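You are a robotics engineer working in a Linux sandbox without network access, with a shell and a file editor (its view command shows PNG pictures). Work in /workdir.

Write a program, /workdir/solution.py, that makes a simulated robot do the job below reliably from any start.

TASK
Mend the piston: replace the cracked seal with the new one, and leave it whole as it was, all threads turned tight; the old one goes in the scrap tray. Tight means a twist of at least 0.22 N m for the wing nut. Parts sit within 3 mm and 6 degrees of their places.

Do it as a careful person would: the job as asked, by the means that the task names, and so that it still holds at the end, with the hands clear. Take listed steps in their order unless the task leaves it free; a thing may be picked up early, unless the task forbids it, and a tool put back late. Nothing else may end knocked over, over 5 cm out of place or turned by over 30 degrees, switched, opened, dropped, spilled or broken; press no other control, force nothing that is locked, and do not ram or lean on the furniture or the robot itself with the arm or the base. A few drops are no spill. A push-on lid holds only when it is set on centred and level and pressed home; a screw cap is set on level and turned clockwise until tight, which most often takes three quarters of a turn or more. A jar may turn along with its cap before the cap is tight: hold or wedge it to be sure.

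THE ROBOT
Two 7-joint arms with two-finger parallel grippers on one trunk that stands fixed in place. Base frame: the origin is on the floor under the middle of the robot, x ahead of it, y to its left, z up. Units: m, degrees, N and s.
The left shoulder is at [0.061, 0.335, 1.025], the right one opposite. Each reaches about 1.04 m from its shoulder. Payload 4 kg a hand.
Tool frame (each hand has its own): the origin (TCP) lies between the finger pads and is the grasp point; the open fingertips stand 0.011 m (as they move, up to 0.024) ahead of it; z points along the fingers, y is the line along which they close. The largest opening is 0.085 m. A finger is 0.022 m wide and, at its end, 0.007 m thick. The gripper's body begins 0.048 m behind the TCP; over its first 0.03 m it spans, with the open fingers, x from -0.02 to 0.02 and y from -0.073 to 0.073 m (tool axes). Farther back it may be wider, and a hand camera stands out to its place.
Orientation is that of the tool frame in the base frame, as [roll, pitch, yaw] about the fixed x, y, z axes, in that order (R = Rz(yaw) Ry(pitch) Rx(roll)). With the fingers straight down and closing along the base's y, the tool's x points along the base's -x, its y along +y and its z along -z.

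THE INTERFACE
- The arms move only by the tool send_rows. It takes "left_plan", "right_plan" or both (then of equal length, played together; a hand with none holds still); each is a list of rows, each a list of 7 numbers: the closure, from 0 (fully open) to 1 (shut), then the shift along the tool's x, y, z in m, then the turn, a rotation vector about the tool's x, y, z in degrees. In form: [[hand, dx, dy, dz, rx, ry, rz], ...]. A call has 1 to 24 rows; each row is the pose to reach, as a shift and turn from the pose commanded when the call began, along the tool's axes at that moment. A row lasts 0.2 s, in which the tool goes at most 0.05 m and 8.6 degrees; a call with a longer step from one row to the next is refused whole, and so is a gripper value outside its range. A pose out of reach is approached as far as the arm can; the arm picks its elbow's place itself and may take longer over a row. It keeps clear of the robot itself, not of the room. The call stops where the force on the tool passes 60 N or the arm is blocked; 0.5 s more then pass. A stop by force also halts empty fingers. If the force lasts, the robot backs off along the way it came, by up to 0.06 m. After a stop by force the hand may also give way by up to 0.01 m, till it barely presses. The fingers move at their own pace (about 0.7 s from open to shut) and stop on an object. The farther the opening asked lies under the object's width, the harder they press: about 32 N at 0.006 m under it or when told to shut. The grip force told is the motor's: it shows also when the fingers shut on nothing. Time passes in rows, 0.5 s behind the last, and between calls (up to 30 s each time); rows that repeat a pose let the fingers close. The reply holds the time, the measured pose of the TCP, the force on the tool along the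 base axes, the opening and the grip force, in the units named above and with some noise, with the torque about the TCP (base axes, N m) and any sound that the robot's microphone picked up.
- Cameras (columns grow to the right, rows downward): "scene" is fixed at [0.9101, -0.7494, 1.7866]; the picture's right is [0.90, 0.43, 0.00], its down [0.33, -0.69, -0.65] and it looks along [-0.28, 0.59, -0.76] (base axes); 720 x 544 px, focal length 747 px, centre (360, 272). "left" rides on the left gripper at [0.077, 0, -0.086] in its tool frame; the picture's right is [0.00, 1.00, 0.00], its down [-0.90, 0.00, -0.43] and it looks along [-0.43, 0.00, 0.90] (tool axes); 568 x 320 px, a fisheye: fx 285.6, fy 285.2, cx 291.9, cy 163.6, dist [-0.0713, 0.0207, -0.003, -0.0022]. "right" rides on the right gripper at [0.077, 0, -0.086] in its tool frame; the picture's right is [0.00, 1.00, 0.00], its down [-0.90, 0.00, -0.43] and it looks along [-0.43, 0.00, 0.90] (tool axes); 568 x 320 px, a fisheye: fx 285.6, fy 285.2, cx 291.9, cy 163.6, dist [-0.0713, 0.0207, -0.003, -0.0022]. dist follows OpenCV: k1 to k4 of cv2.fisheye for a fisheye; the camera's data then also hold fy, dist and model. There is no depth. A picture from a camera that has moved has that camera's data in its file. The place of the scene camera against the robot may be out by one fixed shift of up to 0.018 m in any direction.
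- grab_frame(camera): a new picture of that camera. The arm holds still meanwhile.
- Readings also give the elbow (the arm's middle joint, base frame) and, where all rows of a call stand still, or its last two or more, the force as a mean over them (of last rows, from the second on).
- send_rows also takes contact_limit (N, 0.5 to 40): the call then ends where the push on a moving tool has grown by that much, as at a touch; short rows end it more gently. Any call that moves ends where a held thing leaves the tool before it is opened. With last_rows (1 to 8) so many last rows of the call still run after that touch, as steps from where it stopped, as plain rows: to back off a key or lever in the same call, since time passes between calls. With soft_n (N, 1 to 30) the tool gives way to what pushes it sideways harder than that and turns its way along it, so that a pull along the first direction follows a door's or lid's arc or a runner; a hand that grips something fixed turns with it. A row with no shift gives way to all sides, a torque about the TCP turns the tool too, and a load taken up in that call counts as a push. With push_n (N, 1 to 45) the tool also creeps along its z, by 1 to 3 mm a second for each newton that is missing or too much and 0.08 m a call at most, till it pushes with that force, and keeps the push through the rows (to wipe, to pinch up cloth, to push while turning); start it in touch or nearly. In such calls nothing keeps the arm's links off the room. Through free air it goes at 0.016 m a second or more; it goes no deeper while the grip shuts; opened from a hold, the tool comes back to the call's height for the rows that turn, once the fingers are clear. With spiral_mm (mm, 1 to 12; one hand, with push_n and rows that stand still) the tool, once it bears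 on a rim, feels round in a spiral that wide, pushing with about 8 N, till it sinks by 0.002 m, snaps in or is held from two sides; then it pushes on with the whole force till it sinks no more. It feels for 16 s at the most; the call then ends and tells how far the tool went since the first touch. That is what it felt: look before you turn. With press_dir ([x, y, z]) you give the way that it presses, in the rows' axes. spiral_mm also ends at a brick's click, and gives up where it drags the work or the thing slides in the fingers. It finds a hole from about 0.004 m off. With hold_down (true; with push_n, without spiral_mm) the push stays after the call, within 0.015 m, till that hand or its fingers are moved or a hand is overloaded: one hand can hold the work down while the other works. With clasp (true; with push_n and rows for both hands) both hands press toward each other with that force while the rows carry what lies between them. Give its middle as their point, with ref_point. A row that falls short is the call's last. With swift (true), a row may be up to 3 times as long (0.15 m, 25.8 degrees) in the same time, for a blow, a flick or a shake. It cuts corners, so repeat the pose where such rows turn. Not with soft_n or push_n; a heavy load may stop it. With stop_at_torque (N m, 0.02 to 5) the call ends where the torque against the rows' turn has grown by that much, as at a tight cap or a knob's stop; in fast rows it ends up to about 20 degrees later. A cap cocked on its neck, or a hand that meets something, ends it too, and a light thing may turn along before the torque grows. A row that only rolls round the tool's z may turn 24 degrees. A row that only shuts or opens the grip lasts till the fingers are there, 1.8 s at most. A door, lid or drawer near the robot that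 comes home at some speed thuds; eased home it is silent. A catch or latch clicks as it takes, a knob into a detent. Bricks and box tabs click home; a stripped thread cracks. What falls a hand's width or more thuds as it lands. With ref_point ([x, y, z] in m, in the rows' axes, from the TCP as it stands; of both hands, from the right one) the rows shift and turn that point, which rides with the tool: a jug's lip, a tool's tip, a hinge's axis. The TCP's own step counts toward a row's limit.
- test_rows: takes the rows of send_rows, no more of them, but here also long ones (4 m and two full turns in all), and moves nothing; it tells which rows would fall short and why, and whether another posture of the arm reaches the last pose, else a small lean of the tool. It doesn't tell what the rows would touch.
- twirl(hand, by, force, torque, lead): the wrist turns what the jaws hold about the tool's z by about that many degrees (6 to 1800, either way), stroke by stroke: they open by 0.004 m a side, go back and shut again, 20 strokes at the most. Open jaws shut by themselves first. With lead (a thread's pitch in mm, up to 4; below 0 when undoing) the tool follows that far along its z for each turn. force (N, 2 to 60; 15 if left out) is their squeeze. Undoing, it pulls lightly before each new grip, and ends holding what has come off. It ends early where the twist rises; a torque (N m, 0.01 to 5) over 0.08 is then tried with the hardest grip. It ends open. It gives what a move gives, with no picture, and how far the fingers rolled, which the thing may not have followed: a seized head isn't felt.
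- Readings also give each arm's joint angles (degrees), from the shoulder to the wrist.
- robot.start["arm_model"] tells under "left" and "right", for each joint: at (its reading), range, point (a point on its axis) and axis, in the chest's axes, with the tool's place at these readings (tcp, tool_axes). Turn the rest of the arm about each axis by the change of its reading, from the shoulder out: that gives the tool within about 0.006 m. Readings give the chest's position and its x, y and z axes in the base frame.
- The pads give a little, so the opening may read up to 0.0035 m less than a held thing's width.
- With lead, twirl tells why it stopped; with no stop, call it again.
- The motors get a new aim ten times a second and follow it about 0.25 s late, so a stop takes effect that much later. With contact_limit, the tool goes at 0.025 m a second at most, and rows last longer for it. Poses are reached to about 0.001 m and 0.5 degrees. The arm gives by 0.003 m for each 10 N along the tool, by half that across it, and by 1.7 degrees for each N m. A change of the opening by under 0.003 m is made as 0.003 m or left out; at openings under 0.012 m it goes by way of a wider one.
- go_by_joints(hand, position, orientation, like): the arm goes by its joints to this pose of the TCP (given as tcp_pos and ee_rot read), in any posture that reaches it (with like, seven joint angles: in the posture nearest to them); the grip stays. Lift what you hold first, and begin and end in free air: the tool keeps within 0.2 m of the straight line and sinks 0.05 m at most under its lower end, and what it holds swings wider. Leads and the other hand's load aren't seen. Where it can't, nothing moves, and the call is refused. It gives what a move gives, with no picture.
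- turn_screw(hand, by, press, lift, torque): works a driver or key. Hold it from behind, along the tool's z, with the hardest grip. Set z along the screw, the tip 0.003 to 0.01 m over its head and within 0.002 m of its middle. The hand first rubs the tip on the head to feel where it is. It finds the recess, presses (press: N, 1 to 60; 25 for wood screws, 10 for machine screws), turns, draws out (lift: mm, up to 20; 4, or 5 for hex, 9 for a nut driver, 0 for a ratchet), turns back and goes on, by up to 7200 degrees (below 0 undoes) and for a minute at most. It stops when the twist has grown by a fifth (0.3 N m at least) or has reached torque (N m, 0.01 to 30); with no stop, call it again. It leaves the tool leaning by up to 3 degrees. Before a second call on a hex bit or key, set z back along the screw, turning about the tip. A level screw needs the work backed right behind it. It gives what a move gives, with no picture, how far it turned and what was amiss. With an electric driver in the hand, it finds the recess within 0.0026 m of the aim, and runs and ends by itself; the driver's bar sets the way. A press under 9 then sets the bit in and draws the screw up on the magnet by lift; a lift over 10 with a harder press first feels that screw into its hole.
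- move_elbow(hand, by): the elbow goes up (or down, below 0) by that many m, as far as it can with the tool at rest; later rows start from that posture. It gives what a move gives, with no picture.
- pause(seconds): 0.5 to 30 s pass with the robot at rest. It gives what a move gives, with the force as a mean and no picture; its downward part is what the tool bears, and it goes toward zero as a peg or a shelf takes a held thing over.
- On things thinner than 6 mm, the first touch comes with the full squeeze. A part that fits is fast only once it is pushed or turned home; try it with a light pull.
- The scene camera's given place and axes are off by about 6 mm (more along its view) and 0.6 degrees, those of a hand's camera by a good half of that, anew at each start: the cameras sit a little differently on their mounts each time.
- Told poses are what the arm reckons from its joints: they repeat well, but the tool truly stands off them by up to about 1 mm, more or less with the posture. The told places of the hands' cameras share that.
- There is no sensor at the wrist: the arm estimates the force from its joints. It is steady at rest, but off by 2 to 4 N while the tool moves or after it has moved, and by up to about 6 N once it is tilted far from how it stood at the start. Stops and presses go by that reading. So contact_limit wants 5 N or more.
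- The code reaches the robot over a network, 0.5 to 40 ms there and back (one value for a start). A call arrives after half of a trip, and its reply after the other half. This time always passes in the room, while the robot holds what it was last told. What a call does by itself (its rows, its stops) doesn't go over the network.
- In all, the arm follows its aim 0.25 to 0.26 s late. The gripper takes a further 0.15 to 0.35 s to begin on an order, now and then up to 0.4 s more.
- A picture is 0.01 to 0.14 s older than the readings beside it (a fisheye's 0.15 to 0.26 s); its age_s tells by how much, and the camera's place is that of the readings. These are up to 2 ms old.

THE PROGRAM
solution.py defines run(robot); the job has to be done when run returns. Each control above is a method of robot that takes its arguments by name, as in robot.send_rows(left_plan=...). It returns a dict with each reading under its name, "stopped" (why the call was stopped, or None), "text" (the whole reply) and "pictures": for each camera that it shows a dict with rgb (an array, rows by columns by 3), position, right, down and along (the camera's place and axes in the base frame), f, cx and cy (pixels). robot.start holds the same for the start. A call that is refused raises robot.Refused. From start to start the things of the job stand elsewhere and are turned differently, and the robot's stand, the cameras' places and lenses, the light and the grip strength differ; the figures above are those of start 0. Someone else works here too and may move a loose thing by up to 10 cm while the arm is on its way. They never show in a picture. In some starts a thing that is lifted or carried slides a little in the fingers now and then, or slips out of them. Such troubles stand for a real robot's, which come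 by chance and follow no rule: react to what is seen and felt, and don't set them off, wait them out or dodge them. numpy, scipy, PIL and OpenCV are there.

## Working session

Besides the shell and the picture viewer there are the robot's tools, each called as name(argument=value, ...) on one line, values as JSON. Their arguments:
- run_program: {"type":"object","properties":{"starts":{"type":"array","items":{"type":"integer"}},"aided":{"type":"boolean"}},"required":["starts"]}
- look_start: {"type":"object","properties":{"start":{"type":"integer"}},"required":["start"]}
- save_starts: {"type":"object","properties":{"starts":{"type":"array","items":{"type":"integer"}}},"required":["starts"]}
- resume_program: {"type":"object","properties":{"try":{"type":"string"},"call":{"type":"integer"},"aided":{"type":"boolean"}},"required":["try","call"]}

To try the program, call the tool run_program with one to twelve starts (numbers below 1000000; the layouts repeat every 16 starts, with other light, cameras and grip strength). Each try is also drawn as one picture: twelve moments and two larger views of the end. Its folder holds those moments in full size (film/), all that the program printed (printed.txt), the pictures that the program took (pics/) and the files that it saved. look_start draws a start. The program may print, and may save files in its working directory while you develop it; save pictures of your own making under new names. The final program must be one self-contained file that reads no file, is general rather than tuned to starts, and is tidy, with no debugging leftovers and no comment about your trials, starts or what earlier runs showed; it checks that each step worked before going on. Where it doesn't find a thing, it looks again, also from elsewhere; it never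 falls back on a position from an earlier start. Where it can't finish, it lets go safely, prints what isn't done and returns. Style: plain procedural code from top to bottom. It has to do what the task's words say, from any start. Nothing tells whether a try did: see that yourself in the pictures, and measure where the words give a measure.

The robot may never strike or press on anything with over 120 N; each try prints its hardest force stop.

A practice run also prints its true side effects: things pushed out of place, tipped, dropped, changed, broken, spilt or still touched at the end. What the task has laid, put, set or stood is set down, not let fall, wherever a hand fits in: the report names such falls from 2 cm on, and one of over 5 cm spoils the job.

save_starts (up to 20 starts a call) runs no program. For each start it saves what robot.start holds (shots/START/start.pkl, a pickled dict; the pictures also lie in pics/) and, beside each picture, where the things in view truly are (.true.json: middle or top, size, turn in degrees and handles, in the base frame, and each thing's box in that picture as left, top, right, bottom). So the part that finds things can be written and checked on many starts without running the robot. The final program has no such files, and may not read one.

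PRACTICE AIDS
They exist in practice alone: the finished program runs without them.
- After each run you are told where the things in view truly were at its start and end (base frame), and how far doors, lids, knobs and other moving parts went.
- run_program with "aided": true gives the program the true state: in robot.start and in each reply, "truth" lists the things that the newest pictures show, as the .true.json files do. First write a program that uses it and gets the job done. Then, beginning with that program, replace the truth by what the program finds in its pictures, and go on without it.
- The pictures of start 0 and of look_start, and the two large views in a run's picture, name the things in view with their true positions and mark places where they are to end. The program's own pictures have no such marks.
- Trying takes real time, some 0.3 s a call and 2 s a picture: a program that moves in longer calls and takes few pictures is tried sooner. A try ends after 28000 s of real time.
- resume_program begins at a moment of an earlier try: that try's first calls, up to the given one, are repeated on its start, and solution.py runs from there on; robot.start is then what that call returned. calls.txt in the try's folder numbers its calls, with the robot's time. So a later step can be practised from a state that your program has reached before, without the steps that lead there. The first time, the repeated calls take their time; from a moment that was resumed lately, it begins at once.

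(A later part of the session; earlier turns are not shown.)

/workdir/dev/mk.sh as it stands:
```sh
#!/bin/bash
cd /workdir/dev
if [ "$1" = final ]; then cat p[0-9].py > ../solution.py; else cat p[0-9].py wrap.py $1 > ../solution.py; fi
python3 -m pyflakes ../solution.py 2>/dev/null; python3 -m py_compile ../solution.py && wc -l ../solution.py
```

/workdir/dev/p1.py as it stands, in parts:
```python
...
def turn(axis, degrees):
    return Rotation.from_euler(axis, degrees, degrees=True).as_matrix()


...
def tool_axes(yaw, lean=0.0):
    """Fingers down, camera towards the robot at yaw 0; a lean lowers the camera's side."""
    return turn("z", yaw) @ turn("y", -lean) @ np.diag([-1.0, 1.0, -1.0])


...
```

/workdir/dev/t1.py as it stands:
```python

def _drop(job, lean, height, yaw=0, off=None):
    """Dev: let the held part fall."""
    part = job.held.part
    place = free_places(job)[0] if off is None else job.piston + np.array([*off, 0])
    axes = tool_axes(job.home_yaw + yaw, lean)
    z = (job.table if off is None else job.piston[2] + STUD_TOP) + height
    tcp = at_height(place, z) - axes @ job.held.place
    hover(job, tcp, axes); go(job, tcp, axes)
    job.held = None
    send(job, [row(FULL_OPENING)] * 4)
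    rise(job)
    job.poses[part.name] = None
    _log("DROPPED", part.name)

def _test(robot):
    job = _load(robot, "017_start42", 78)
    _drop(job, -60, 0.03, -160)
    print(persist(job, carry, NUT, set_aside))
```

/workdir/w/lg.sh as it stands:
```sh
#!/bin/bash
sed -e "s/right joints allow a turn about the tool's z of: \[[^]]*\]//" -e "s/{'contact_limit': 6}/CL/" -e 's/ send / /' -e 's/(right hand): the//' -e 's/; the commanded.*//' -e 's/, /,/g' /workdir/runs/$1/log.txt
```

resume_program(try="017_start42", call=78, aided=true)

```text
start 42: the program ran to its end; ended at 283 s after 71 calls; force stops 0; side effects: none; picture: runs/019_start42/film.png
truly, at the start (base frame, m): new seal middle [0.741, -0.189, 0.729], turned -144.0 degrees; backing plate middle [0.677, -0.075, 0.825], turned -43.0 degrees; spacer sleeve middle [0.677, -0.075, 0.835], turned -43.0 degrees; wing nut middle [0.677, -0.075, 0.852], turned -43.0 degrees; cracked seal middle [0.677, -0.075, 0.811], turned -43.0 degrees; scrap top [0.503, 0.047, 0.724], turned -43.0 degrees; scrap tray middle [0.503, 0.047, 0.731], turned -43.0 degrees; piston body middle [0.677, -0.075, 0.791], turned -43.0 degrees
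truly, at the end (base frame, m): new seal middle [0.741, -0.189, 0.729], turned -144.0 degrees; backing plate middle [0.677, -0.074, 0.825], turned -42.0 degrees; spacer sleeve middle [0.677, -0.074, 0.835], turned -42.0 degrees; wing nut middle [0.597, -0.146, 0.732], turned -161.0 degrees; cracked seal middle [0.677, -0.074, 0.811], turned -42.0 degrees; scrap top [0.503, 0.047, 0.724], turned -43.0 degrees; piston body middle [0.677, -0.075, 0.791], turned -42.0 degrees; scrap tray middle [0.503, 0.047, 0.731], turned -43.0 degrees; piston leaflet middle [0.846, 0.091, 0.853], turned -40.0 degrees
True
calls 71 clock 283.3 real 157
```

```bash
cd /workdir; w/lg.sh 019_start42 | grep -v paus | cut -c1-175
```

```text
  1  181.0  [676.5,-75.0,911.6] [180.0,-0.1,177.8] w 0.0151 F [-0.8,0.8,-2.7] Mz -0.11 j567 [45.2,90.9,139.7]
  2  185.7  [600.3,-133.4,911.5] [-179.6,-45.0,57.4] w 0.0151 F [1.5,1.6,-0.1] Mz -0.04 j567 [5.4,12.4,51.2]
  3  187.6  [574.8,-152.9,911.8] [179.4,-59.9,18.4] w 0.0151 F [-0.4,1.6,-2.2] Mz -0.23 j567 [-22.1,-57.8,35.0]
  4  189.1  [573.8,-150.2,764.3] [-179.5,-60.1,17.5] w 0.0151 F [-1.4,3.2,0.1] Mz -0.46 j567 [-6.1,-80.9,33.5]
  5  191.2  [574.0,-150.7,764.6] [-179.5,-60.0,17.5] w 0.0847 F [-1.3,3.2,0.8] Mz -0.56 j567 [-6.1,-80.7,33.4]
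  6  193.3  [573.9,-150.6,911.3] [-179.5,-60.0,17.5] w 0.0847 F [-1.3,-0.7,-0.8] Mz -0.08 j567 [-21.6,-58.0,34.0]
  6  193.3 DROPPED wing nut
  6  193.3 >> pick_up wing nut
  6  193.3 >> look_for wing nut
  7  201.3 go_b {'hand': 'right'} [530.5,-279.6,1060.4] [-180.0,0.1,179.8] w 0.0847 F [-1.4,2.4,-1.0] Mz -0.1 j567 [25.1,86.4,153.0]
  8  202.2  [529.3,-280.8,1059.5] [180.0,9.6,-179.8] w 0.0847 F [-2.0,0.9,-0.3] Mz -0.04 j567 [25.0,72.7,152.8]
 11  204.3  [530.5,-210.2,1060.2] [-179.7,10.3,-179.8] w 0.0847 F [0.3,2.1,-1.0] Mz -0.11 j567 [27.6,74.0,142.9]
 14  206.5  [530.4,-139.1,1059.4] [-179.9,10.1,179.7] w 0.0847 F [-0.5,1.4,-1.0] Mz -0.21 j567 [30.3,76.8,133.9]
 17  208.6  [530.2,-70.2,1059.6] [-179.7,9.6,-179.8] w 0.0847 F [-0.8,1.3,0.2] Mz -0.04 j567 [32.9,81.2,127.9]
 20  210.8  [530.1,0.5,1061.0] [-180.0,10.0,-179.9] w 0.0847 F [0.9,1.0,-0.8] Mz -0.08 j567 [35.6,85.3,123.1]
 23  214.3  [500.8,-280.2,1038.7] [179.5,-7.9,-179.5] w 0.0847 F [0.9,2.7,-0.3] Mz 0.07 j567 [23.5,90.9,152.8]
 26  216.4  [500.1,-210.2,1039.4] [-179.6,-8.3,179.8] w 0.0847 F [-1.2,-0.1,1.2] Mz 0.02 j567 [23.5,92.3,144.2]
 29  218.6  [501.0,-140.0,1040.2] [-179.9,-7.9,179.9] w 0.0847 F [-0.5,0.9,0.0] Mz -0.07 j567 [23.9,93.2,137.4]
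 32  220.7  [500.4,-70.6,1039.5] [-179.9,-7.9,179.8] w 0.0847 F [0.3,0.9,-0.5] Mz -0.01 j567 [24.9,95.6,131.7]
 35  222.8  [500.6,-0.3,1039.6] [-179.9,-8.0,179.8] w 0.0847 F [-0.5,3.0,0.6] Mz -0.03 j567 [26.5,99.8,127.8]
 37  223.9    tray ([503.4,43.2,720.4],[0.4,-3.8,0.4]) 1.9s
 37  223.9    spots [[602.4,-139.8,735.4]]
 37  223.9 >> examine wing nut
 38  228.5  [602.8,-139.3,910.4] [-180.0,-0.7,171.2] w 0.0739 F [1.2,2.2,-0.3] Mz 0.0 j567 [32.3,75.2,131.0]
 39  229.8  [602.7,-139.3,815.7] [-180.0,0.4,170.9] w 0.0739 F [1.3,1.4,0.0] Mz -0.06 j567 [38.0,62.6,125.8]
 42  232.3  [602.8,-140.1,911.4] [179.9,0.4,170.7] w 0.0739 F [-0.5,1.7,-1.6] Mz -0.06 j567 [33.6,73.9,129.5]
 43  237.1  [602.8,-139.6,911.5] [180.0,0.4,4.7] w 0.0739 F [-0.9,1.4,-0.9] Mz -0.13 j567 [3.0,69.1,-16.5]
 44  240.6  [602.1,-139.4,910.8] [-179.6,0.1,-114.3] w 0.0739 F [-0.4,1.4,0.4] Mz 0.03 j567 [-17.8,69.6,-121.4]
 45  242.0  [602.1,-140.3,815.3] [-180.0,-0.3,-114.1] w 0.0739 F [0.4,1.0,0.6] Mz -0.02 j567 [-20.4,58.0,-118.8]
 48  244.6  [602.3,-140.6,911.0] [-179.9,-0.2,-114.0] w 0.0739 F [0.2,1.5,-1.6] Mz -0.14 j567 [-16.7,70.0,-121.8]
 49  245.9  [603.1,-139.7,911.3] [179.8,0.1,-88.8] w 0.0739 F [-0.7,-0.4,0.9] Mz 0.06 j567 [-12.6,69.7,-99.4]
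 50  247.2  [602.5,-139.3,816.0] [179.8,0.1,-89.0] w 0.0739 F [-0.6,2.6,0.5] Mz -0.05 j567 [-14.6,57.0,-97.8]
 52  248.2    find wing nut [603.8,-141.3,720.8] err [0.8,0.7,0.3] tilt 0 yaw 19 true (-161.0,0) score 0.46 9.3s
 53  259.1  [601.0,-139.5,910.5] [-180.0,0.1,-89.3] w 0.0739 F [-0.9,1.4,-1.8] Mz 0.06 j567 [-12.9,69.0,-99.6]
 54  262.9  [602.7,-141.6,912.6] [179.9,-16.0,19.5] w 0.0304 F [-2.2,1.2,-1.1] Mz -0.25 j567 [8.6,41.4,-6.4]
 55  264.2  [601.4,-141.7,805.1] [180.0,-16.0,19.4] w 0.0304 F [0.4,2.6,1.1] Mz -0.23 j567 [10.5,25.7,-8.5]
 57  265.2    find wing nut [603.6,-140.6,720.8] err [0.6,1.4,0.3] tilt 0 yaw 19 true (-161.0,0) score 0.29 0.1s
 58  266.0  [602.0,-140.9,806.8] [180.0,-16.0,18.8] w 0.0304 F [0.8,2.6,-0.2] Mz -0.16 j567 [10.4,25.9,-9.1]
 59  269.3 CL [600.9,-141.5,749.5] [180.0,-16.0,18.4] w 0.0304 F [1.0,3.1,-1.1] Mz -0.15 j567 [11.0,18.3,-10.4]
 60  270.4  [600.8,-141.5,749.5] [180.0,-16.0,18.4] w 0.0165 F [0.7,3.1,-1.2] Mz -0.15 j567 [11.0,18.4,-10.4]
 61  271.7  [601.3,-141.2,762.2] [180.0,-16.0,18.3] w 0.0165 F [0.3,1.8,-1.3] Mz -0.06 j567 [10.8,20.0,-10.2]
 62  273.8  [601.0,-141.5,912.0] [180.0,-16.0,18.4] w 0.0165 F [-2.0,2.3,-0.4] Mz -0.27 j567 [7.9,41.2,-7.1]
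 62  273.8 >> set_aside
 63  274.5  [595.0,-146.2,910.7] [180.0,-16.0,18.4] w 0.0165 F [0.2,2.9,0.4] Mz -0.11 j567 [7.8,40.3,-6.9]
 65  275.5    find wing nut NONE true [597.0,-146.0,881.0] (-161.0,0) 0.0s
 65  275.5    find wing nut NONE true [597.0,-146.0,881.0] (-161.0,0) 0.0s
 65  275.5 >> set_down
 66  277.5  [594.5,-144.6,778.9] [180.0,-16.0,18.4] w 0.0165 F [-0.9,1.6,-0.7] Mz -0.13 j567 [10.2,21.1,-9.6]
 67  280.1 CL [594.8,-145.6,749.3] [180.0,-16.0,18.4] w 0.0165 F [-1.4,0.4,-0.2] Mz -0.03 j567 [10.5,17.3,-9.9] stopped in row 10  force on the tool changed by as much as was 
 68  281.2  [594.8,-145.6,749.3] [180.0,-16.0,18.4] w 0.0284 F [-1.7,0.2,-0.6] Mz -0.04 j567 [10.5,17.3,-9.9]
 69  282.3  [594.5,-146.5,804.1] [180.0,-16.0,18.4] w 0.0284 F [0.5,0.8,0.6] Mz -0.13 j567 [9.7,24.5,-8.8]
 71  283.3    find wing nut [597.3,-144.5,720.4] err [0.3,1.5,-0.1] tilt 0 yaw 20 true (-161.0,0) score 0.33 0.1s
 71  283.3 PRINT True
```

```bash
cd /workdir; python3 - <<'EOF'
s=open('dev/t1.py').read()
s=s.replace("    axes = tool_axes(job.home_yaw + yaw, lean)\n","    axes = tool_axes(job.home_yaw + yaw, lean) @ turn('z', roll)\n").replace("off=None):","off=None, roll=0):")
s=s.replace("_drop(job, -60, 0.03, -160)","_drop(job, -80, 0.06, -160, roll=25)")
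open('dev/t1.py','w').write(s)
EOF
dev/mk.sh t1.py
```

```text
1292 ../solution.py
```

resume_program(try="017_start42", call=78, aided=true)

```text
start 42: the program ran to its end; ended at 825 s after 407 calls; force stops 0; side effects: none; picture: runs/020_start42/film.png
truly, at the start (base frame, m): new seal middle [0.741, -0.189, 0.729], turned -144.0 degrees; backing plate middle [0.677, -0.075, 0.825], turned -43.0 degrees; spacer sleeve middle [0.677, -0.075, 0.835], turned -43.0 degrees; wing nut middle [0.677, -0.075, 0.852], turned -43.0 degrees; cracked seal middle [0.677, -0.075, 0.811], turned -43.0 degrees; scrap top [0.503, 0.047, 0.724], turned -43.0 degrees; scrap tray middle [0.503, 0.047, 0.731], turned -43.0 degrees; piston body middle [0.677, -0.075, 0.791], turned -43.0 degrees
truly, at the end (base frame, m): new seal middle [0.741, -0.189, 0.729], turned -144.0 degrees; backing plate middle [0.677, -0.074, 0.825], turned -42.0 degrees; spacer sleeve middle [0.677, -0.074, 0.835], turned -42.0 degrees; wing nut middle [0.597, -0.135, 0.728], turned 175.0 degrees; cracked seal middle [0.677, -0.074, 0.811], turned -42.0 degrees; scrap top [0.503, 0.047, 0.724], turned -43.0 degrees; piston body middle [0.677, -0.075, 0.791], turned -42.0 degrees; piston leaflet middle [0.846, 0.091, 0.853], turned -40.0 degrees; scrap tray middle [0.503, 0.047, 0.731], turned -43.0 degrees
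Mishap: the wing nut was not found.
Mishap: the fingers did not get hold of the wing nut.
Mishap: the fingers did not get hold of the wing nut.
Mishap: the wing nut was not found.
Mishap: the wing nut was not found.
Mishap: the wing nut was not found.
False
calls 407 clock 824.5 real 1103
```

```bash
cd /workdir; w/lg.sh 020_start42 | grep -v paus | cut -c1-175 | awk 'NR<9||NR>20'
```

```text
  1  181.0  [676.5,-75.0,911.6] [180.0,-0.1,177.8] w 0.0151 F [-0.8,0.8,-2.7] Mz -0.11 j567 [45.2,90.9,139.7]
  2  185.9  [605.7,-128.2,911.7] [-153.4,-49.4,41.5] w 0.0151 F [2.2,0.8,0.3] Mz 0.25 j567 [3.6,27.5,54.5]
  3  188.7  [570.6,-154.4,911.7] [-113.3,-62.9,-51.2] w 0.0151 F [0.1,1.6,-0.6] Mz -0.27 j567 [4.4,-100.9,46.5]
  4  190.2  [571.7,-153.1,784.6] [-112.2,-63.1,-52.2] w 0.0151 F [-0.5,1.6,-0.7] Mz -0.33 j567 [26.6,-99.2,43.8]
  5  192.3  [571.8,-153.2,785.0] [-112.3,-63.1,-52.1] w 0.0847 F [-0.9,1.1,-0.6] Mz -0.3 j567 [26.4,-99.1,43.8]
  6  194.2  [570.8,-152.7,911.7] [-112.5,-63.0,-51.9] w 0.0847 F [0.0,2.7,-1.2] Mz -0.49 j567 [5.0,-101.3,46.9]
  6  194.2 DROPPED wing nut
  6  194.2 >> pick_up wing nut
 37  227.0    tray ([503.4,45.2,720.4],[0.4,-1.8,0.4]) 1.9s
 37  227.0    spots [[637.4,-154.8,750.4]]
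 37  227.0 >> examine wing nut
 38  231.7  [637.6,-154.4,909.8] [179.9,-0.1,168.5] w 0.0739 F [-0.9,2.7,1.6] Mz -0.04 j567 [33.0,77.7,132.6]
 39  232.6  [636.5,-154.5,870.7] [180.0,0.0,168.5] w 0.0739 F [-0.5,0.3,-0.1] Mz -0.03 j567 [34.2,72.6,131.1]
 42  234.8  [637.1,-155.4,911.5] [179.9,0.1,168.6] w 0.0739 F [-0.3,-0.7,1.0] Mz 0.0 j567 [34.1,78.0,131.9]
 43  239.4  [637.4,-154.3,910.9] [-179.9,0.2,2.6] w 0.0739 F [0.9,-0.7,-1.9] Mz -0.07 j567 [4.1,72.7,-16.7]
 44  242.4  [637.8,-154.9,911.2] [-179.9,0.0,-91.2] w 0.0739 F [1.4,1.2,0.9] Mz -0.03 j567 [-12.5,73.0,-100.3]
 45  243.5  [637.5,-155.1,830.9] [179.8,-0.1,-91.7] w 0.0739 F [0.0,0.9,-2.4] Mz 0.03 j567 [-12.5,62.8,-100.4]
 48  246.0  [636.6,-155.7,911.8] [179.9,-0.2,-91.7] w 0.0739 F [1.3,-0.8,0.5] Mz -0.05 j567 [-11.5,73.3,-101.3]
 49  247.3  [637.3,-154.5,910.8] [-179.7,0.2,-66.5] w 0.0739 F [-0.2,3.6,0.4] Mz -0.01 j567 [-7.5,72.1,-78.7]
 50  248.4  [637.2,-154.8,831.2] [179.9,0.1,-66.6] w 0.0739 F [-0.1,1.4,-1.0] Mz 0.06 j567 [-8.3,62.1,-78.0]
 52  249.4    find wing nut NONE true [650.0,-152.0,713.0] (-88.0,96) 9.4s
 52  249.4 >> examine wing nut
 53  260.3  [637.2,-154.8,910.8] [180.0,0.1,-66.6] w 0.0739 F [0.7,-0.2,-0.6] Mz -0.07 j567 [-7.6,72.6,-78.7]
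 54  262.2  [677.6,-74.8,940.4] [179.4,0.0,-12.3] w 0.0739 F [0.4,-0.1,0.1] Mz -0.01 j567 [0.6,90.4,-34.9]
 55  262.9  [677.6,-74.5,942.1] [-179.5,0.1,-12.2] w 0.0739 F [-1.9,0.6,-0.6] Mz -0.1 j567 [0.1,89.3,-34.6]
 58  266.5  [678.0,-75.0,941.2] [-180.0,0.1,62.9] w 0.0739 F [-1.4,0.1,-1.0] Mz 0.0 j567 [10.0,90.2,37.3]
 59  267.2  [677.6,-73.8,941.1] [-180.0,0.1,63.0] w 0.0739 F [-0.7,0.1,-0.7] Mz -0.06 j567 [10.0,90.2,37.3]
 62  270.8  [678.3,-74.9,941.5] [179.9,0.1,137.7] w 0.0739 F [1.1,1.0,-1.2] Mz -0.03 j567 [19.3,90.6,109.0]
 63  271.5  [676.7,-74.1,940.6] [179.9,0.1,137.7] w 0.0739 F [0.7,0.4,-1.8] Mz -0.07 j567 [19.3,90.3,108.7]
 65  272.5    find wing nut NONE true [650.0,-152.0,713.0] (-88.0,96) 3.4s
 65  272.5    find wing nut NONE true [650.0,-152.0,713.0] (-88.0,96) 61.1s
 65  272.5    find wing nut NONE true [650.0,-152.0,713.0] (-88.0,96) 19.3s
 65  272.5 PRINT Mishap: the wing nut was not found.
 65  272.5 >> pick_up wing nut
 65  272.5 >> look_for wing nut
 66  305.5 go_b {'hand': 'right'} [529.8,-280.4,1060.2] [-179.9,0.0,180.0] w 0.0739 F [0.3,0.2,0.3] Mz 0.06 j567 [25.1,86.5,153.2]
 67  306.4  [530.1,-280.4,1060.0] [179.9,10.0,179.8] w 0.0853 F [-0.3,0.0,0.3] Mz -0.02 j567 [24.9,72.3,152.6]
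 70  308.5  [529.4,-210.5,1059.6] [-179.6,10.1,-179.7] w 0.0847 F [0.0,1.0,-0.6] Mz -0.19 j567 [27.5,74.1,143.1]
 73  310.6  [530.6,-140.0,1060.4] [179.8,9.8,-179.9] w 0.0853 F [-1.1,0.6,-0.2] Mz -0.06 j567 [29.7,77.0,134.9]
 76  312.8  [530.1,-70.2,1059.4] [-179.9,9.9,-180.0] w 0.0853 F [-0.9,0.8,-0.2] Mz -0.15 j567 [32.8,80.6,127.7]
 79  314.9  [530.2,0.1,1059.3] [-179.9,10.1,179.6] w 0.0853 F [1.1,0.5,-2.3] Mz 0.0 j567 [35.5,85.1,122.7]
 82  318.4  [501.1,-279.9,1040.9] [179.9,-8.1,-179.7] w 0.0847 F [-0.1,0.4,-1.0] Mz -0.07 j567 [23.5,91.5,152.7]
 85  320.6  [500.2,-210.4,1039.8] [-179.9,-7.8,179.7] w 0.0847 F [-0.5,-1.1,-1.5] Mz -0.06 j567 [23.2,91.4,144.3]
 88  322.7  [499.8,-139.6,1039.7] [-179.7,-8.2,-179.9] w 0.0853 F [0.3,0.1,0.1] Mz -0.03 j567 [23.8,93.6,137.6]
 91  324.9  [500.0,-69.8,1039.5] [-179.9,-7.9,-179.8] w 0.0853 F [2.0,-1.0,-2.2] Mz 0.06 j567 [24.9,95.6,132.0]
 94  327.0  [500.6,-0.5,1040.0] [-179.8,-8.1,179.9] w 0.0847 F [-1.2,0.9,1.5] Mz -0.02 j567 [26.4,100.0,128.0]
 96  328.0    tray ([503.4,45.2,720.4],[0.4,-1.8,0.4]) 2.1s
 96  328.0    spots [[642.4,-154.8,745.4]]
 96  328.0 >> examine wing nut
 97  333.3  [643.0,-154.5,910.7] [179.8,0.0,171.6] w 0.0739 F [0.8,1.1,1.3] Mz 0.1 j567 [34.6,78.8,135.4]
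 98  334.3  [641.6,-153.8,865.7] [-179.8,0.1,171.1] w 0.0739 F [-0.2,0.2,-1.3] Mz -0.07 j567 [36.1,73.2,133.1]
101  336.4  [642.1,-154.3,911.5] [-179.9,0.1,171.2] w 0.0739 F [-1.7,1.3,-0.7] Mz -0.06 j567 [34.4,78.8,135.0]
102  341.1  [642.5,-155.1,911.5] [-179.9,0.1,5.9] w 0.0739 F [0.8,0.6,0.0] Mz -0.06 j567 [5.7,73.4,-14.0]
103  344.0  [642.1,-154.5,910.8] [179.7,0.1,-88.6] w 0.0739 F [1.3,0.1,-0.8] Mz -0.05 j567 [-11.2,74.1,-98.6]
104  345.2  [643.0,-155.6,825.0] [-179.8,-0.3,-88.5] w 0.0739 F [-1.7,0.7,0.0] Mz -0.16 j567 [-12.1,62.2,-97.5]
107  347.7  [642.8,-155.9,910.4] [-179.7,-0.3,-88.5] w 0.0739 F [-0.5,0.5,0.1] Mz -0.1 j567 [-11.1,73.3,-98.4]
108  349.0  [642.1,-154.4,911.6] [-179.9,0.0,-63.8] w 0.0739 F [-0.1,0.3,-0.5] Mz -0.09 j567 [-7.0,73.2,-76.3]
109  350.1  [642.7,-154.4,825.4] [179.9,0.0,-63.4] w 0.0739 F [-0.2,0.5,0.9] Mz 0.13 j567 [-7.8,62.3,-75.1]
111  351.1    find wing nut [639.3,-152.0,730.4] err [0.8,0.3,1.3] tilt 95 yaw 92 true (-88.0,96) score 0.33 8.1s
111  351.1 >> set_right wing nut
112  360.8  [642.5,-155.3,910.6] [179.9,0.0,-63.5] w 0.0739 F [0.4,-0.7,-2.2] Mz 0.0 j567 [-7.2,73.4,-75.7]
113  363.9  [643.1,-151.7,912.1] [-179.8,-32.0,1.1] w 0.0539 F [1.1,1.1,-0.6] Mz -0.03 j567 [24.4,19.9,-42.0]
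114  365.2  [644.0,-151.2,802.6] [-179.7,-31.9,1.0] w 0.0539 F [-0.6,0.0,-1.2] Mz -0.15 j567 [25.1,2.8,-47.9]
115  368.5 CL [643.9,-151.9,748.7] [179.7,-32.0,1.3] w 0.0539 F [0.1,1.8,0.9] Mz -0.15 j567 [22.7,-4.7,-48.9]
116  370.4  [643.8,-152.3,748.8] [179.7,-32.0,1.7] w 0.0 F [1.0,3.6,0.0] Mz -0.33 j567 [23.0,-4.8,-48.6]
116  370.4 PRINT Mishap: the fingers did not get hold of the wing nut.
117  372.7  [643.8,-152.7,910.9] [179.7,-32.0,1.7] w 0.0 F [0.6,1.5,-1.0] Mz -0.15 j567 [25.2,19.8,-42.3]
117  372.7 >> pick_up wing nut
117  372.7 >> look_for wing nut
118  383.4 go_b {'hand': 'right'} [530.1,-279.9,1059.7] [-179.8,-0.2,179.9] w 0.0 F [1.0,2.9,0.3] Mz -0.08 j567 [24.6,86.5,153.6]
119  384.4  [529.6,-280.3,1060.4] [179.7,10.2,179.9] w 0.0853 F [0.4,1.2,-0.1] Mz -0.07 j567 [24.0,71.7,153.4]
122  386.5  [529.3,-210.9,1060.2] [179.9,10.1,179.9] w 0.0853 F [0.7,0.8,-0.4] Mz -0.03 j567 [26.5,73.6,143.6]
125  388.6  [531.0,-139.6,1059.9] [-179.6,9.8,-180.0] w 0.0853 F [-0.5,3.6,-0.4] Mz -0.09 j567 [29.7,77.3,134.8]
128  390.8  [529.4,-70.1,1058.9] [-179.9,10.1,-179.9] w 0.0853 F [1.7,0.9,-1.1] Mz -0.12 j567 [32.4,80.1,127.9]
131  392.9  [530.4,-0.2,1059.5] [-179.9,10.1,-179.9] w 0.0853 F [-1.3,1.6,-1.2] Mz -0.11 j567 [35.2,84.9,123.4]
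134  396.4  [498.9,-280.1,1039.0] [179.7,-8.2,179.6] w 0.0853 F [-0.8,0.2,-1.3] Mz 0.0 j567 [22.9,91.0,152.3]
137  398.6  [499.6,-209.9,1038.9] [180.0,-8.2,180.0] w 0.0853 F [0.4,0.1,0.0] Mz 0.03 j567 [23.1,91.6,144.7]
140  400.7  [500.9,-140.1,1040.1] [-179.9,-8.0,180.0] w 0.0853 F [-0.6,0.8,-0.9] Mz -0.03 j567 [23.7,93.3,137.8]
143  402.9  [499.8,-69.5,1039.8] [-179.5,-8.0,-179.9] w 0.0853 F [1.2,1.0,-0.7] Mz 0.02 j567 [24.9,96.1,131.9]
146  405.0  [500.1,-0.1,1039.3] [-179.7,-8.1,180.0] w 0.0853 F [0.5,1.4,-0.7] Mz 0.05 j567 [26.4,100.1,128.1]
148  406.0    tray ([503.4,43.2,720.4],[0.4,-3.8,0.4]) 2.1s
148  406.0    spots [[672.4,-144.8,730.4]]
148  406.0 >> examine wing nut
149  411.0  [672.3,-144.3,910.4] [179.5,-0.2,-169.2] w 0.0745 F [0.6,-0.6,-0.4] Mz -0.11 j567 [38.0,84.6,156.6]
150  411.7  [672.4,-145.7,891.3] [-179.9,0.0,-169.3] w 0.0745 F [-1.0,0.1,-0.5] Mz 0.08 j567 [38.7,81.9,155.5]
153  413.6  [672.5,-144.9,911.3] [-180.0,0.0,-169.2] w 0.0745 F [-0.1,0.9,-1.2] Mz -0.11 j567 [38.1,84.5,156.4]
154  418.4  [672.3,-144.6,910.8] [179.9,-0.1,25.5] w 0.0745 F [0.1,2.3,-0.1] Mz 0.04 j567 [12.2,78.8,2.7]
155  421.3  [672.6,-145.7,911.9] [-180.0,-0.1,-69.3] w 0.0745 F [0.2,1.8,-0.9] Mz 0.06 j567 [-4.2,78.7,-83.9]
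156  422.8  [671.9,-144.4,809.4] [180.0,-0.1,-68.7] w 0.0745 F [-1.3,2.4,-0.9] Mz -0.1 j567 [-3.1,65.1,-83.8]
159  425.7  [672.4,-144.2,911.7] [180.0,-0.1,-68.7] w 0.0745 F [0.6,0.2,-0.1] Mz 0.02 j567 [-3.1,78.5,-83.9]
160  427.0  [672.6,-145.2,910.9] [180.0,-0.2,-44.0] w 0.0745 F [0.6,2.4,-1.0] Mz 0.02 j567 [0.9,78.4,-61.1]
161  428.1  [672.3,-144.5,850.0] [180.0,0.4,-44.1] w 0.0745 F [-0.9,1.9,0.2] Mz 0.11 j567 [0.4,70.5,-61.0]
163  429.1    find wing nut [675.6,-156.1,731.4] err [1.5,0.3,2.2] tilt 96 yaw -179 true (1.0,96) score 0.39 9.3s
163  429.1 >> set_right wing nut
164  439.8  [671.8,-144.4,911.9] [-179.9,0.3,-44.1] w 0.0745 F [0.6,0.1,-1.5] Mz -0.08 j567 [0.2,78.7,-60.9]
165  441.7  [675.1,-145.0,910.3] [179.9,7.7,-90.0] w 0.0545 F [-0.2,0.8,0.3] Mz 0.07 j567 [-12.3,75.5,-98.7]
166  443.1  [676.3,-146.0,803.5] [180.0,8.3,-89.9] w 0.0545 F [0.2,2.2,0.0] Mz 0.0 j567 [-12.4,61.4,-96.3]
167  446.4 CL [675.5,-144.9,747.4] [-179.9,7.8,-89.3] w 0.0545 F [0.9,-0.2,0.0] Mz 0.02 j567 [-12.8,55.5,-95.1]
168  448.4  [676.8,-144.2,753.4] [-180.0,8.1,-89.3] w 0.0223 F [1.1,2.4,6.3] Mz -0.09 j567 [-12.9,56.5,-95.1]
168  448.4 PRINT Mishap: the fingers did not get hold of the wing nut.
169  450.4  [677.0,-143.9,755.2] [180.0,7.9,-89.3] w 0.0345 F [0.7,1.3,-1.2] Mz -0.09 j567 [-12.8,56.8,-95.3]
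170  452.6  [674.8,-145.4,904.0] [180.0,7.8,-89.3] w 0.0345 F [0.1,0.7,0.7] Mz -0.09 j567 [-12.0,74.3,-98.0]
171  453.3  [677.4,-143.1,911.0] [180.0,7.8,-89.3] w 0.0345 F [-0.5,2.0,-0.7] Mz 0.05 j567 [-12.0,75.9,-98.4]
171  453.3 >> pick_up wing nut
171  453.3 >> look_for wing nut
172  466.7 go_b {'hand': 'right'} [530.1,-279.9,1060.4] [179.8,0.0,180.0] w 0.0345 F [1.2,0.6,1.5] Mz -0.03 j567 [25.5,86.7,152.9]
173  468.1  [529.9,-280.2,1059.4] [-179.8,10.0,-180.0] w 0.0853 F [-0.7,1.5,-0.3] Mz -0.02 j567 [25.8,72.6,151.9]
176  470.2  [529.5,-210.1,1060.4] [-179.7,9.9,-180.0] w 0.0853 F [0.5,1.7,-1.8] Mz -0.09 j567 [28.0,74.7,142.4]
179  472.3  [530.4,-140.2,1060.2] [-179.8,9.9,-180.0] w 0.0853 F [-0.2,1.3,-1.8] Mz -0.14 j567 [30.7,77.4,134.0]
182  474.5  [530.1,-70.2,1060.2] [180.0,10.2,179.9] w 0.0853 F [1.5,2.4,-1.1] Mz -0.14 j567 [33.4,80.6,127.1]
185  476.6  [529.3,0.2,1059.7] [180.0,9.9,179.9] w 0.0853 F [0.7,0.9,-1.3] Mz -0.01 j567 [36.0,85.4,122.6]
188  480.1  [500.0,-280.2,1039.9] [179.8,-8.3,180.0] w 0.0853 F [1.1,-0.9,-0.3] Mz 0.01 j567 [23.1,91.4,152.7]
191  482.3  [500.6,-210.5,1039.7] [-179.9,-7.9,179.9] w 0.0853 F [-0.4,1.2,0.9] Mz 0.06 j567 [23.1,91.5,144.7]
194  484.4  [500.4,-140.1,1040.3] [-179.9,-8.0,179.9] w 0.0853 F [-0.3,1.2,0.5] Mz 0.03 j567 [23.5,93.2,137.7]
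197  486.6  [499.9,-69.9,1039.4] [-179.9,-8.1,179.9] w 0.0853 F [1.4,0.6,-1.2] Mz 0.06 j567 [24.6,95.7,131.9]
200  488.7  [500.8,-0.5,1039.8] [-179.8,-8.2,179.9] w 0.0853 F [0.8,0.2,1.1] Mz -0.01 j567 [26.2,100.1,128.1]
202  489.7    tray ([503.4,43.2,720.4],[0.4,-3.8,0.4]) 2.0s
202  489.7    spots [[662.4,-139.8,750.4]]
202  489.7 >> examine wing nut
203  494.6  [662.9,-139.8,911.4] [179.9,-0.2,-177.8] w 0.0739 F [-0.8,2.7,-0.4] Mz 0.02 j567 [36.7,83.1,146.8]
204  495.5  [662.5,-139.8,871.0] [-179.8,0.5,-177.9] w 0.0739 F [-0.4,1.2,-0.5] Mz -0.03 j567 [38.0,77.1,144.8]
207  497.7  [662.5,-139.2,912.3] [-179.9,0.3,-177.9] w 0.0739 F [0.9,0.9,-2.1] Mz 0.04 j567 [36.6,82.4,146.5]
208  502.5  [662.4,-139.9,911.7] [180.0,0.0,16.6] w 0.0739 F [0.8,1.5,-0.1] Mz 0.0 j567 [9.3,77.5,-5.7]
209  505.4  [662.1,-139.7,911.1] [179.6,-0.1,-78.4] w 0.0739 F [-1.0,0.7,0.1] Mz -0.08 j567 [-5.8,77.8,-92.8]
210  506.5  [663.0,-139.9,830.5] [-179.7,0.0,-77.8] w 0.0739 F [-0.8,0.2,-0.3] Mz -0.01 j567 [-6.4,65.9,-91.5]
213  509.0  [662.6,-139.8,911.2] [-179.7,0.0,-77.8] w 0.0739 F [0.7,1.3,-0.9] Mz 0.01 j567 [-6.1,76.6,-91.9]
214  510.3  [663.2,-139.8,911.8] [179.9,0.0,-52.7] w 0.0739 F [-1.0,0.6,0.3] Mz -0.03 j567 [-2.0,77.4,-69.0]
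215  511.2  [662.2,-140.1,870.7] [179.9,0.0,-53.3] w 0.0739 F [-0.4,1.4,0.0] Mz -0.02 j567 [-2.3,71.4,-69.4]
217  512.2    find wing nut NONE true [672.0,-139.0,713.0] (92.0,96) 10.4s
217  512.2 >> examine wing nut
218  523.8  [662.2,-140.4,910.8] [179.9,0.0,-53.3] w 0.0739 F [-0.4,2.5,-2.4] Mz -0.01 j567 [-2.3,77.0,-69.5]
219  525.6  [677.0,-74.7,940.7] [179.9,0.0,-11.9] w 0.0739 F [1.4,0.6,-1.0] Mz 0.02 j567 [3.6,89.6,-35.6]
220  526.3  [677.0,-74.9,941.2] [179.9,-0.1,-12.0] w 0.0739 F [1.3,0.4,-1.3] Mz -0.01 j567 [3.6,89.5,-35.7]
223  529.9  [677.6,-74.3,941.7] [-180.0,-0.4,62.6] w 0.0739 F [1.4,2.5,-0.9] Mz -0.03 j567 [12.8,89.5,35.8]
224  530.6  [677.7,-74.5,941.8] [-179.7,-0.1,63.0] w 0.0739 F [1.0,3.8,-0.6] Mz -0.02 j567 [12.8,90.8,36.4]
227  534.1  [676.7,-74.4,940.6] [-180.0,0.5,137.9] w 0.0739 F [0.5,1.3,1.7] Mz -0.03 j567 [22.2,90.3,107.8]
228  534.8  [677.4,-75.3,941.5] [-179.8,-0.2,137.8] w 0.0739 F [0.5,0.6,2.6] Mz 0.03 j567 [21.9,91.6,108.3]
230  535.8    find wing nut NONE true [672.0,-139.0,713.0] (92.0,96) 2.6s
230  535.8    find wing nut NONE true [672.0,-139.0,713.0] (92.0,96) 45.7s
230  535.8    find wing nut NONE true [672.0,-139.0,713.0] (92.0,96) 15.1s
230  535.8 PRINT Mishap: the wing nut was not found.
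230  535.8 >> pick_up wing nut
230  535.8 >> look_for wing nut
231  568.8 go_b {'hand': 'right'} [529.9,-280.1,1060.1] [179.9,0.0,179.9] w 0.0739 F [0.8,2.5,-1.3] Mz -0.06 j567 [24.8,86.3,153.3]
232  570.2  [529.9,-279.9,1059.6] [-179.7,9.7,-179.6] w 0.0853 F [0.2,1.3,-0.5] Mz -0.1 j567 [25.1,72.7,152.9]
235  572.3  [529.9,-209.9,1060.5] [-179.8,10.1,179.8] w 0.0853 F [0.4,0.3,-1.1] Mz -0.01 j567 [27.2,74.1,142.8]
238  574.5  [531.0,-140.1,1060.8] [179.8,9.9,179.7] w 0.0853 F [0.3,-0.2,-1.1] Mz 0.03 j567 [29.7,76.9,134.6]
241  576.6  [530.8,-69.7,1059.8] [-179.9,10.0,179.8] w 0.0853 F [0.3,0.7,-0.8] Mz -0.13 j567 [32.7,80.6,127.6]
244  578.8  [529.2,0.1,1059.1] [-179.9,9.9,179.9] w 0.0853 F [1.6,1.7,-0.1] Mz -0.08 j567 [35.4,85.1,122.9]
247  582.3  [501.5,-280.2,1039.9] [179.5,-7.8,-179.5] w 0.0853 F [0.2,0.7,0.1] Mz -0.04 j567 [23.4,90.9,153.0]
250  584.4  [500.1,-210.0,1039.4] [-179.5,-8.1,179.8] w 0.0853 F [0.4,2.0,0.0] Mz 0.12 j567 [23.5,92.0,144.2]
253  586.5  [500.9,-140.1,1039.7] [-180.0,-8.3,179.8] w 0.0853 F [-0.6,1.7,-1.6] Mz 0.12 j567 [23.7,93.5,137.6]
256  588.7  [500.5,-69.7,1039.9] [-179.7,-8.1,180.0] w 0.0853 F [-1.0,0.5,-1.5] Mz 0.0 j567 [25.0,96.1,131.8]
259  590.8  [500.1,0.2,1039.8] [-179.7,-8.1,180.0] w 0.0853 F [-0.5,-0.8,-1.2] Mz 0.03 j567 [26.5,100.2,128.0]
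261  591.8    tray ([503.4,45.2,720.4],[0.4,-1.8,0.4]) 2.0s
261  591.8    spots [[672.4,-144.8,730.4]]
261  591.8 >> examine wing nut
262  596.7  [673.4,-144.5,911.7] [-180.0,0.2,-169.0] w 0.0739 F [0.1,2.1,0.2] Mz 0.05 j567 [37.4,84.0,156.8]
263  597.4  [671.9,-145.2,890.6] [-179.9,0.2,-169.1] w 0.0739 F [0.8,3.3,0.7] Mz -0.06 j567 [39.6,81.6,155.0]
266  599.3  [672.0,-144.4,911.5] [-179.9,0.3,-169.1] w 0.0739 F [-1.0,-0.2,0.1] Mz 0.0 j567 [38.9,84.1,155.9]
267  604.0  [672.1,-145.1,911.2] [-179.6,0.6,25.4] w 0.0739 F [0.7,1.4,-0.3] Mz 0.02 j567 [12.4,80.3,2.8]
268  606.9  [672.3,-144.4,911.4] [-179.7,-0.1,-69.1] w 0.0739 F [0.1,1.1,-0.8] Mz -0.1 j567 [-3.8,78.0,-83.9]
269  608.2  [672.0,-144.8,810.9] [-179.9,-0.1,-68.9] w 0.0739 F [-0.1,1.2,0.8] Mz 0.05 j567 [-4.4,65.1,-83.2]
272  611.0  [672.1,-145.2,910.6] [-180.0,-0.1,-68.9] w 0.0739 F [-2.0,0.9,-1.8] Mz 0.0 j567 [-2.8,78.3,-84.2]
273  612.3  [672.7,-145.7,912.0] [-179.9,0.2,-44.1] w 0.0739 F [1.9,1.1,0.9] Mz -0.07 j567 [0.9,78.6,-61.1]
274  613.4  [671.9,-144.0,850.1] [179.7,-0.1,-44.2] w 0.0739 F [0.5,2.2,-1.4] Mz 0.01 j567 [1.0,70.4,-61.7]
276  614.4    find wing nut [684.5,-137.7,730.8] err [1.0,0.9,1.7] tilt 96 yaw -87 true (92.0,96) score 0.29 8.1s
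276  614.4 >> set_right wing nut
277  623.9  [672.0,-144.5,911.6] [179.8,-0.2,-44.2] w 0.0739 F [0.4,1.0,-2.0] Mz 0.03 j567 [0.8,78.6,-61.4]
278  625.8  [674.1,-139.8,911.2] [179.8,8.3,-88.6] w 0.038 F [-1.1,0.9,-1.5] Mz 0.15 j567 [-12.2,75.9,-97.8]
279  627.1  [673.2,-137.9,804.8] [-179.9,7.9,-87.9] w 0.038 F [-1.0,1.2,0.5] Mz -0.11 j567 [-13.0,61.9,-95.0]
280  630.4 CL [672.5,-139.5,748.2] [-179.9,7.8,-87.9] w 0.038 F [0.5,0.8,0.6] Mz -0.02 j567 [-12.1,55.6,-94.6]
281  631.7  [672.6,-139.5,748.4] [-179.9,7.8,-87.9] w 0.0203 F [0.7,0.7,0.9] Mz -0.02 j567 [-12.1,55.6,-94.6]
282  633.0  [672.7,-139.4,760.9] [-179.9,7.8,-87.9] w 0.0203 F [0.9,2.0,0.1] Mz -0.09 j567 [-12.0,56.9,-94.8]
283  635.1  [673.0,-139.8,910.3] [-179.9,7.8,-87.9] w 0.0203 F [-0.2,0.3,-1.4] Mz -0.04 j567 [-11.4,75.3,-97.6]
283  635.1 >> lay_down
284  637.8  [598.7,-133.9,912.2] [180.0,8.1,-1.8] w 0.0203 F [0.5,-0.4,-1.2] Mz 0.05 j567 [5.7,81.4,-24.8]
285  639.3  [600.6,-132.4,776.2] [-179.9,7.7,-1.9] w 0.0203 F [-0.7,0.8,-0.8] Mz 0.01 j567 [7.9,64.1,-25.9]
286  641.8 CL [599.3,-133.1,748.3] [-179.9,7.7,-2.0] w 0.0203 F [0.4,1.1,0.3] Mz 0.03 j567 [8.1,61.0,-25.9] stopped in row 10  force on the tool changed by as much as was aske
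287  642.9  [599.3,-133.1,748.3] [-179.9,7.7,-2.0] w 0.0325 F [0.3,1.2,-0.2] Mz 0.02 j567 [8.1,61.0,-25.9]
288  644.0  [598.8,-133.3,803.4] [-179.8,7.7,-1.9] w 0.0325 F [-1.1,-0.2,0.3] Mz 0.02 j567 [7.3,66.7,-25.6]
288  644.0 >> look_for wing nut
289  645.7  [598.9,-133.6,911.1] [-179.8,7.7,-1.9] w 0.0325 F [-0.7,2.2,-1.0] Mz 0.11 j567 [6.0,80.6,-25.1]
290  655.4 go_b {'hand': 'right'} [529.9,-279.8,1059.9] [179.9,0.2,179.9] w 0.0325 F [-0.4,0.4,0.0] Mz -0.04 j567 [25.2,86.2,152.9]
291  656.8  [529.7,-280.1,1059.9] [-179.7,9.6,-179.9] w 0.0853 F [0.4,0.3,-0.8] Mz -0.13 j567 [25.5,73.1,152.3]
294  658.9  [530.3,-209.9,1060.6] [-179.8,10.1,-179.9] w 0.0853 F [-0.9,0.5,-2.1] Mz 0.05 j567 [27.7,74.4,142.8]
297  661.0  [530.3,-139.7,1059.7] [-179.9,10.0,-180.0] w 0.0853 F [-0.2,0.5,-1.1] Mz -0.03 j567 [30.3,77.1,134.3]
300  663.2  [530.4,-69.6,1060.2] [-179.9,10.0,-180.0] w 0.0853 F [-0.8,2.7,-1.2] Mz -0.07 j567 [33.1,80.9,127.5]
303  665.3  [530.5,0.4,1059.6] [-179.9,10.0,179.8] w 0.0853 F [-1.1,1.1,-0.8] Mz -0.08 j567 [35.8,85.3,122.7]
306  668.8  [500.3,-280.2,1039.8] [179.9,-8.0,-179.7] w 0.0853 F [1.1,0.9,-0.7] Mz 0.12 j567 [23.0,91.0,153.1]
309  671.0  [500.2,-209.6,1040.4] [-179.8,-8.0,180.0] w 0.0853 F [0.6,0.5,-0.7] Mz -0.01 j567 [22.8,91.7,144.9]
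312  673.1  [500.2,-140.2,1039.3] [-179.8,-8.1,180.0] w 0.0853 F [0.7,-0.1,-0.8] Mz 0.08 j567 [23.3,93.1,138.0]
315  675.2  [500.2,-69.9,1040.1] [180.0,-8.2,179.6] w 0.0853 F [-0.8,-0.5,-2.8] Mz 0.01 j567 [24.2,95.8,131.9]
318  677.4  [500.2,-0.3,1039.9] [180.0,-8.2,179.9] w 0.0853 F [-0.2,1.1,-0.8] Mz -0.09 j567 [25.9,99.7,128.3]
320  678.4    tray ([503.4,43.2,720.4],[0.4,-3.8,0.4]) 1.8s
320  678.4    spots [[597.4,-134.8,725.4]]
320  678.4 >> examine wing nut
321  682.7  [599.0,-135.2,911.4] [-179.8,-0.1,167.2] w 0.0745 F [0.4,1.8,-0.2] Mz -0.09 j567 [32.6,74.4,125.9]
322  684.0  [596.8,-134.6,805.3] [-179.9,0.3,166.7] w 0.0745 F [0.7,1.1,-1.0] Mz 0.0 j567 [37.2,60.6,121.2]
325  686.7  [596.7,-134.6,911.8] [-180.0,0.4,166.7] w 0.0745 F [-0.2,0.8,-1.5] Mz -0.07 j567 [32.3,73.2,125.2]
326  688.0  [598.6,-134.7,910.9] [179.9,0.0,-168.3] w 0.0745 F [-0.1,0.9,1.2] Mz -0.1 j567 [36.4,75.4,148.2]
327  689.3  [596.5,-134.5,805.1] [180.0,-0.2,-168.0] w 0.0745 F [0.4,0.7,-1.0] Mz -0.07 j567 [41.1,63.0,144.3]
330  692.1  [596.5,-135.1,911.7] [180.0,-0.1,-168.0] w 0.0745 F [-1.3,0.9,-1.2] Mz 0.04 j567 [36.8,75.7,148.0]
331  696.8  [597.1,-134.6,911.3] [-179.9,0.0,27.3] w 0.0745 F [1.8,2.0,1.0] Mz 0.09 j567 [6.6,68.3,2.9]
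332  699.1  [597.6,-134.5,911.2] [179.9,-0.1,-43.0] w 0.0745 F [1.6,1.5,-0.2] Mz 0.08 j567 [-5.7,68.2,-59.0]
333  700.2  [597.2,-135.1,845.8] [179.9,-0.1,-42.9] w 0.0745 F [1.7,2.2,1.2] Mz -0.03 j567 [-6.2,59.2,-58.3]
335  701.2    find wing nut NONE true [597.0,-135.0,713.0] (175.0,96) 9.4s
335  701.2 >> examine wing nut
336  712.0  [597.8,-135.4,911.2] [179.9,-0.2,-42.9] w 0.0745 F [0.5,0.9,-2.5] Mz -0.1 j567 [-4.6,68.1,-59.5]
337  713.3  [677.1,-75.7,940.4] [-179.8,0.4,-12.5] w 0.0745 F [2.7,0.1,-0.7] Mz 0.01 j567 [-0.7,89.9,-34.5]
338  714.0  [677.5,-74.4,941.7] [-179.9,-0.3,-12.0] w 0.0745 F [0.3,0.9,-0.7] Mz -0.07 j567 [-0.4,88.9,-34.3]
341  717.5  [677.3,-75.1,941.4] [-180.0,0.3,62.9] w 0.0745 F [0.2,1.4,-1.1] Mz -0.02 j567 [9.4,90.5,37.4]
342  718.2  [677.1,-75.2,940.9] [-179.9,-0.4,62.8] w 0.0745 F [0.7,-0.1,-1.2] Mz 0.01 j567 [9.1,89.1,37.4]
345  721.8  [677.3,-74.5,941.5] [-179.9,0.2,137.8] w 0.0745 F [-0.1,0.3,0.6] Mz 0.02 j567 [18.8,90.8,109.1]
346  722.5  [677.4,-74.6,941.5] [-179.9,0.1,137.7] w 0.0745 F [0.1,0.2,0.5] Mz 0.0 j567 [18.7,90.9,109.1]
348  723.5    find wing nut NONE true [597.0,-135.0,713.0] (175.0,96) 2.9s
348  723.5    find wing nut NONE true [597.0,-135.0,713.0] (175.0,96) 45.6s
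348  723.5    find wing nut NONE true [597.0,-135.0,713.0] (175.0,96) 14.0s
348  723.5 PRINT Mishap: the wing nut was not found.
348  723.5 >> pick_up wing nut
348  723.5 >> look_for wing nut
349  756.4 go_b {'hand': 'right'} [529.7,-280.2,1059.9] [179.9,-0.1,-179.9] w 0.0745 F [0.5,2.6,-0.4] Mz -0.02 j567 [24.5,86.4,153.8]
350  757.3  [530.2,-279.7,1059.8] [-179.9,10.1,-179.8] w 0.0853 F [0.9,1.3,-0.8] Mz -0.1 j567 [24.6,72.0,153.1]
353  759.4  [530.0,-209.3,1059.9] [-179.9,9.9,179.9] w 0.0853 F [0.7,2.1,-2.9] Mz -0.11 j567 [26.9,74.2,143.2]
356  761.6  [530.2,-140.3,1059.7] [-179.9,9.9,179.9] w 0.0853 F [-2.0,1.5,-1.2] Mz -0.08 j567 [29.6,76.9,134.7]
359  763.7  [530.3,-69.5,1059.9] [-179.9,9.8,179.9] w 0.0853 F [-0.6,2.4,0.7] Mz -0.14 j567 [32.4,80.7,127.9]
362  766.1  [530.1,0.3,1059.6] [180.0,10.2,179.9] w 0.0853 F [1.1,1.0,-0.4] Mz -0.14 j567 [35.3,84.8,123.1]
365  769.6  [500.2,-279.9,1041.1] [180.0,-7.9,-179.9] w 0.0853 F [0.2,0.7,0.5] Mz 0.01 j567 [23.4,91.3,152.5]
368  771.8  [500.6,-210.2,1039.7] [-179.6,-8.1,180.0] w 0.0853 F [0.7,0.7,0.3] Mz -0.03 j567 [23.4,92.0,144.5]
371  773.9  [499.9,-139.5,1040.7] [179.8,-8.2,-180.0] w 0.0853 F [0.7,1.4,-0.5] Mz 0.03 j567 [23.5,93.4,137.7]
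374  776.0  [500.4,-69.7,1039.7] [-179.8,-8.0,-180.0] w 0.0853 F [0.1,0.7,-1.9] Mz -0.01 j567 [24.8,95.9,131.9]
377  778.2  [501.0,-1.1,1039.3] [-179.8,-8.1,179.9] w 0.0853 F [0.5,1.7,-1.3] Mz 0.18 j567 [26.4,100.0,128.1]
379  779.2    tray ([503.4,45.2,720.4],[0.4,-1.8,0.4]) 2.1s
379  779.2    spots [[597.4,-134.8,725.4]]
379  779.2 >> examine wing nut
380  783.8  [597.8,-135.8,911.3] [179.7,0.1,166.5] w 0.0745 F [-0.4,2.5,-0.7] Mz 0.03 j567 [32.5,73.4,125.2]
381  785.1  [597.3,-134.9,806.1] [-179.7,0.2,166.9] w 0.0745 F [-1.7,0.0,-0.9] Mz 0.04 j567 [37.2,61.2,121.5]
384  787.8  [597.1,-135.2,911.2] [-179.8,0.2,166.9] w 0.0745 F [-1.2,0.9,-1.1] Mz -0.02 j567 [32.3,73.7,125.5]
385  789.1  [597.7,-134.5,910.8] [-180.0,-0.3,-168.1] w 0.0745 F [0.7,1.5,-2.0] Mz 0.01 j567 [36.4,75.9,148.3]
386  790.6  [597.7,-134.8,805.3] [-180.0,0.1,-168.2] w 0.0745 F [-0.7,-0.1,-1.0] Mz 0.01 j567 [41.2,62.6,144.0]
389  793.3  [597.4,-135.4,911.4] [179.9,0.2,-168.1] w 0.0745 F [0.2,1.8,-0.1] Mz -0.06 j567 [36.9,75.3,147.8]
390  798.0  [597.9,-135.2,911.4] [179.9,0.2,27.2] w 0.0745 F [1.7,2.2,-0.4] Mz 0.0 j567 [6.9,68.6,2.6]
391  800.3  [596.8,-134.6,911.5] [-179.8,-0.1,-43.1] w 0.0745 F [2.2,1.4,-0.8] Mz -0.08 j567 [-5.7,67.7,-59.0]
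392  801.4  [597.3,-134.4,844.9] [179.9,0.0,-43.0] w 0.0745 F [0.0,-0.3,-1.3] Mz 0.02 j567 [-6.3,59.3,-58.4]
394  802.4    find wing nut NONE true [597.0,-135.0,713.0] (175.0,96) 9.3s
394  802.4 >> examine wing nut
395  813.0  [597.2,-134.5,911.7] [179.9,-0.1,-43.0] w 0.0745 F [-0.5,0.5,0.0] Mz -0.04 j567 [-5.7,68.3,-58.9]
396  814.4  [677.8,-75.2,940.4] [180.0,0.2,-12.1] w 0.0745 F [-1.1,1.2,-0.6] Mz -0.03 j567 [-1.6,90.0,-33.8]
397  815.0  [677.1,-73.6,941.2] [-179.9,0.1,-12.2] w 0.0745 F [-1.3,0.6,-1.0] Mz 0.01 j567 [-1.7,89.8,-34.0]
400  818.6  [677.7,-75.6,941.2] [179.8,0.0,62.9] w 0.0745 F [0.9,0.7,-0.1] Mz -0.16 j567 [8.3,89.4,37.8]
401  819.3  [677.2,-74.4,941.1] [179.8,0.0,62.8] w 0.0745 F [0.8,0.5,-0.6] Mz -0.16 j567 [8.2,89.4,37.5]
404  822.8  [677.6,-74.9,941.5] [-179.9,-0.2,138.3] w 0.0745 F [0.6,-0.3,-0.4] Mz -0.06 j567 [17.5,91.2,110.2]
405  823.5  [677.6,-74.9,941.3] [-179.8,-0.2,137.7] w 0.0745 F [-0.2,-0.2,-1.0] Mz -0.11 j567 [17.5,91.2,109.6]
407  824.5    find wing nut NONE true [597.0,-135.0,713.0] (175.0,96) 3.7s
407  824.5    find wing nut NONE true [597.0,-135.0,713.0] (175.0,96) 49.4s
407  824.5    find wing nut NONE true [597.0,-135.0,713.0] (175.0,96) 18.2s
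407  824.5 PRINT Mishap: the wing nut was not found.
407  824.5 PRINT False
```

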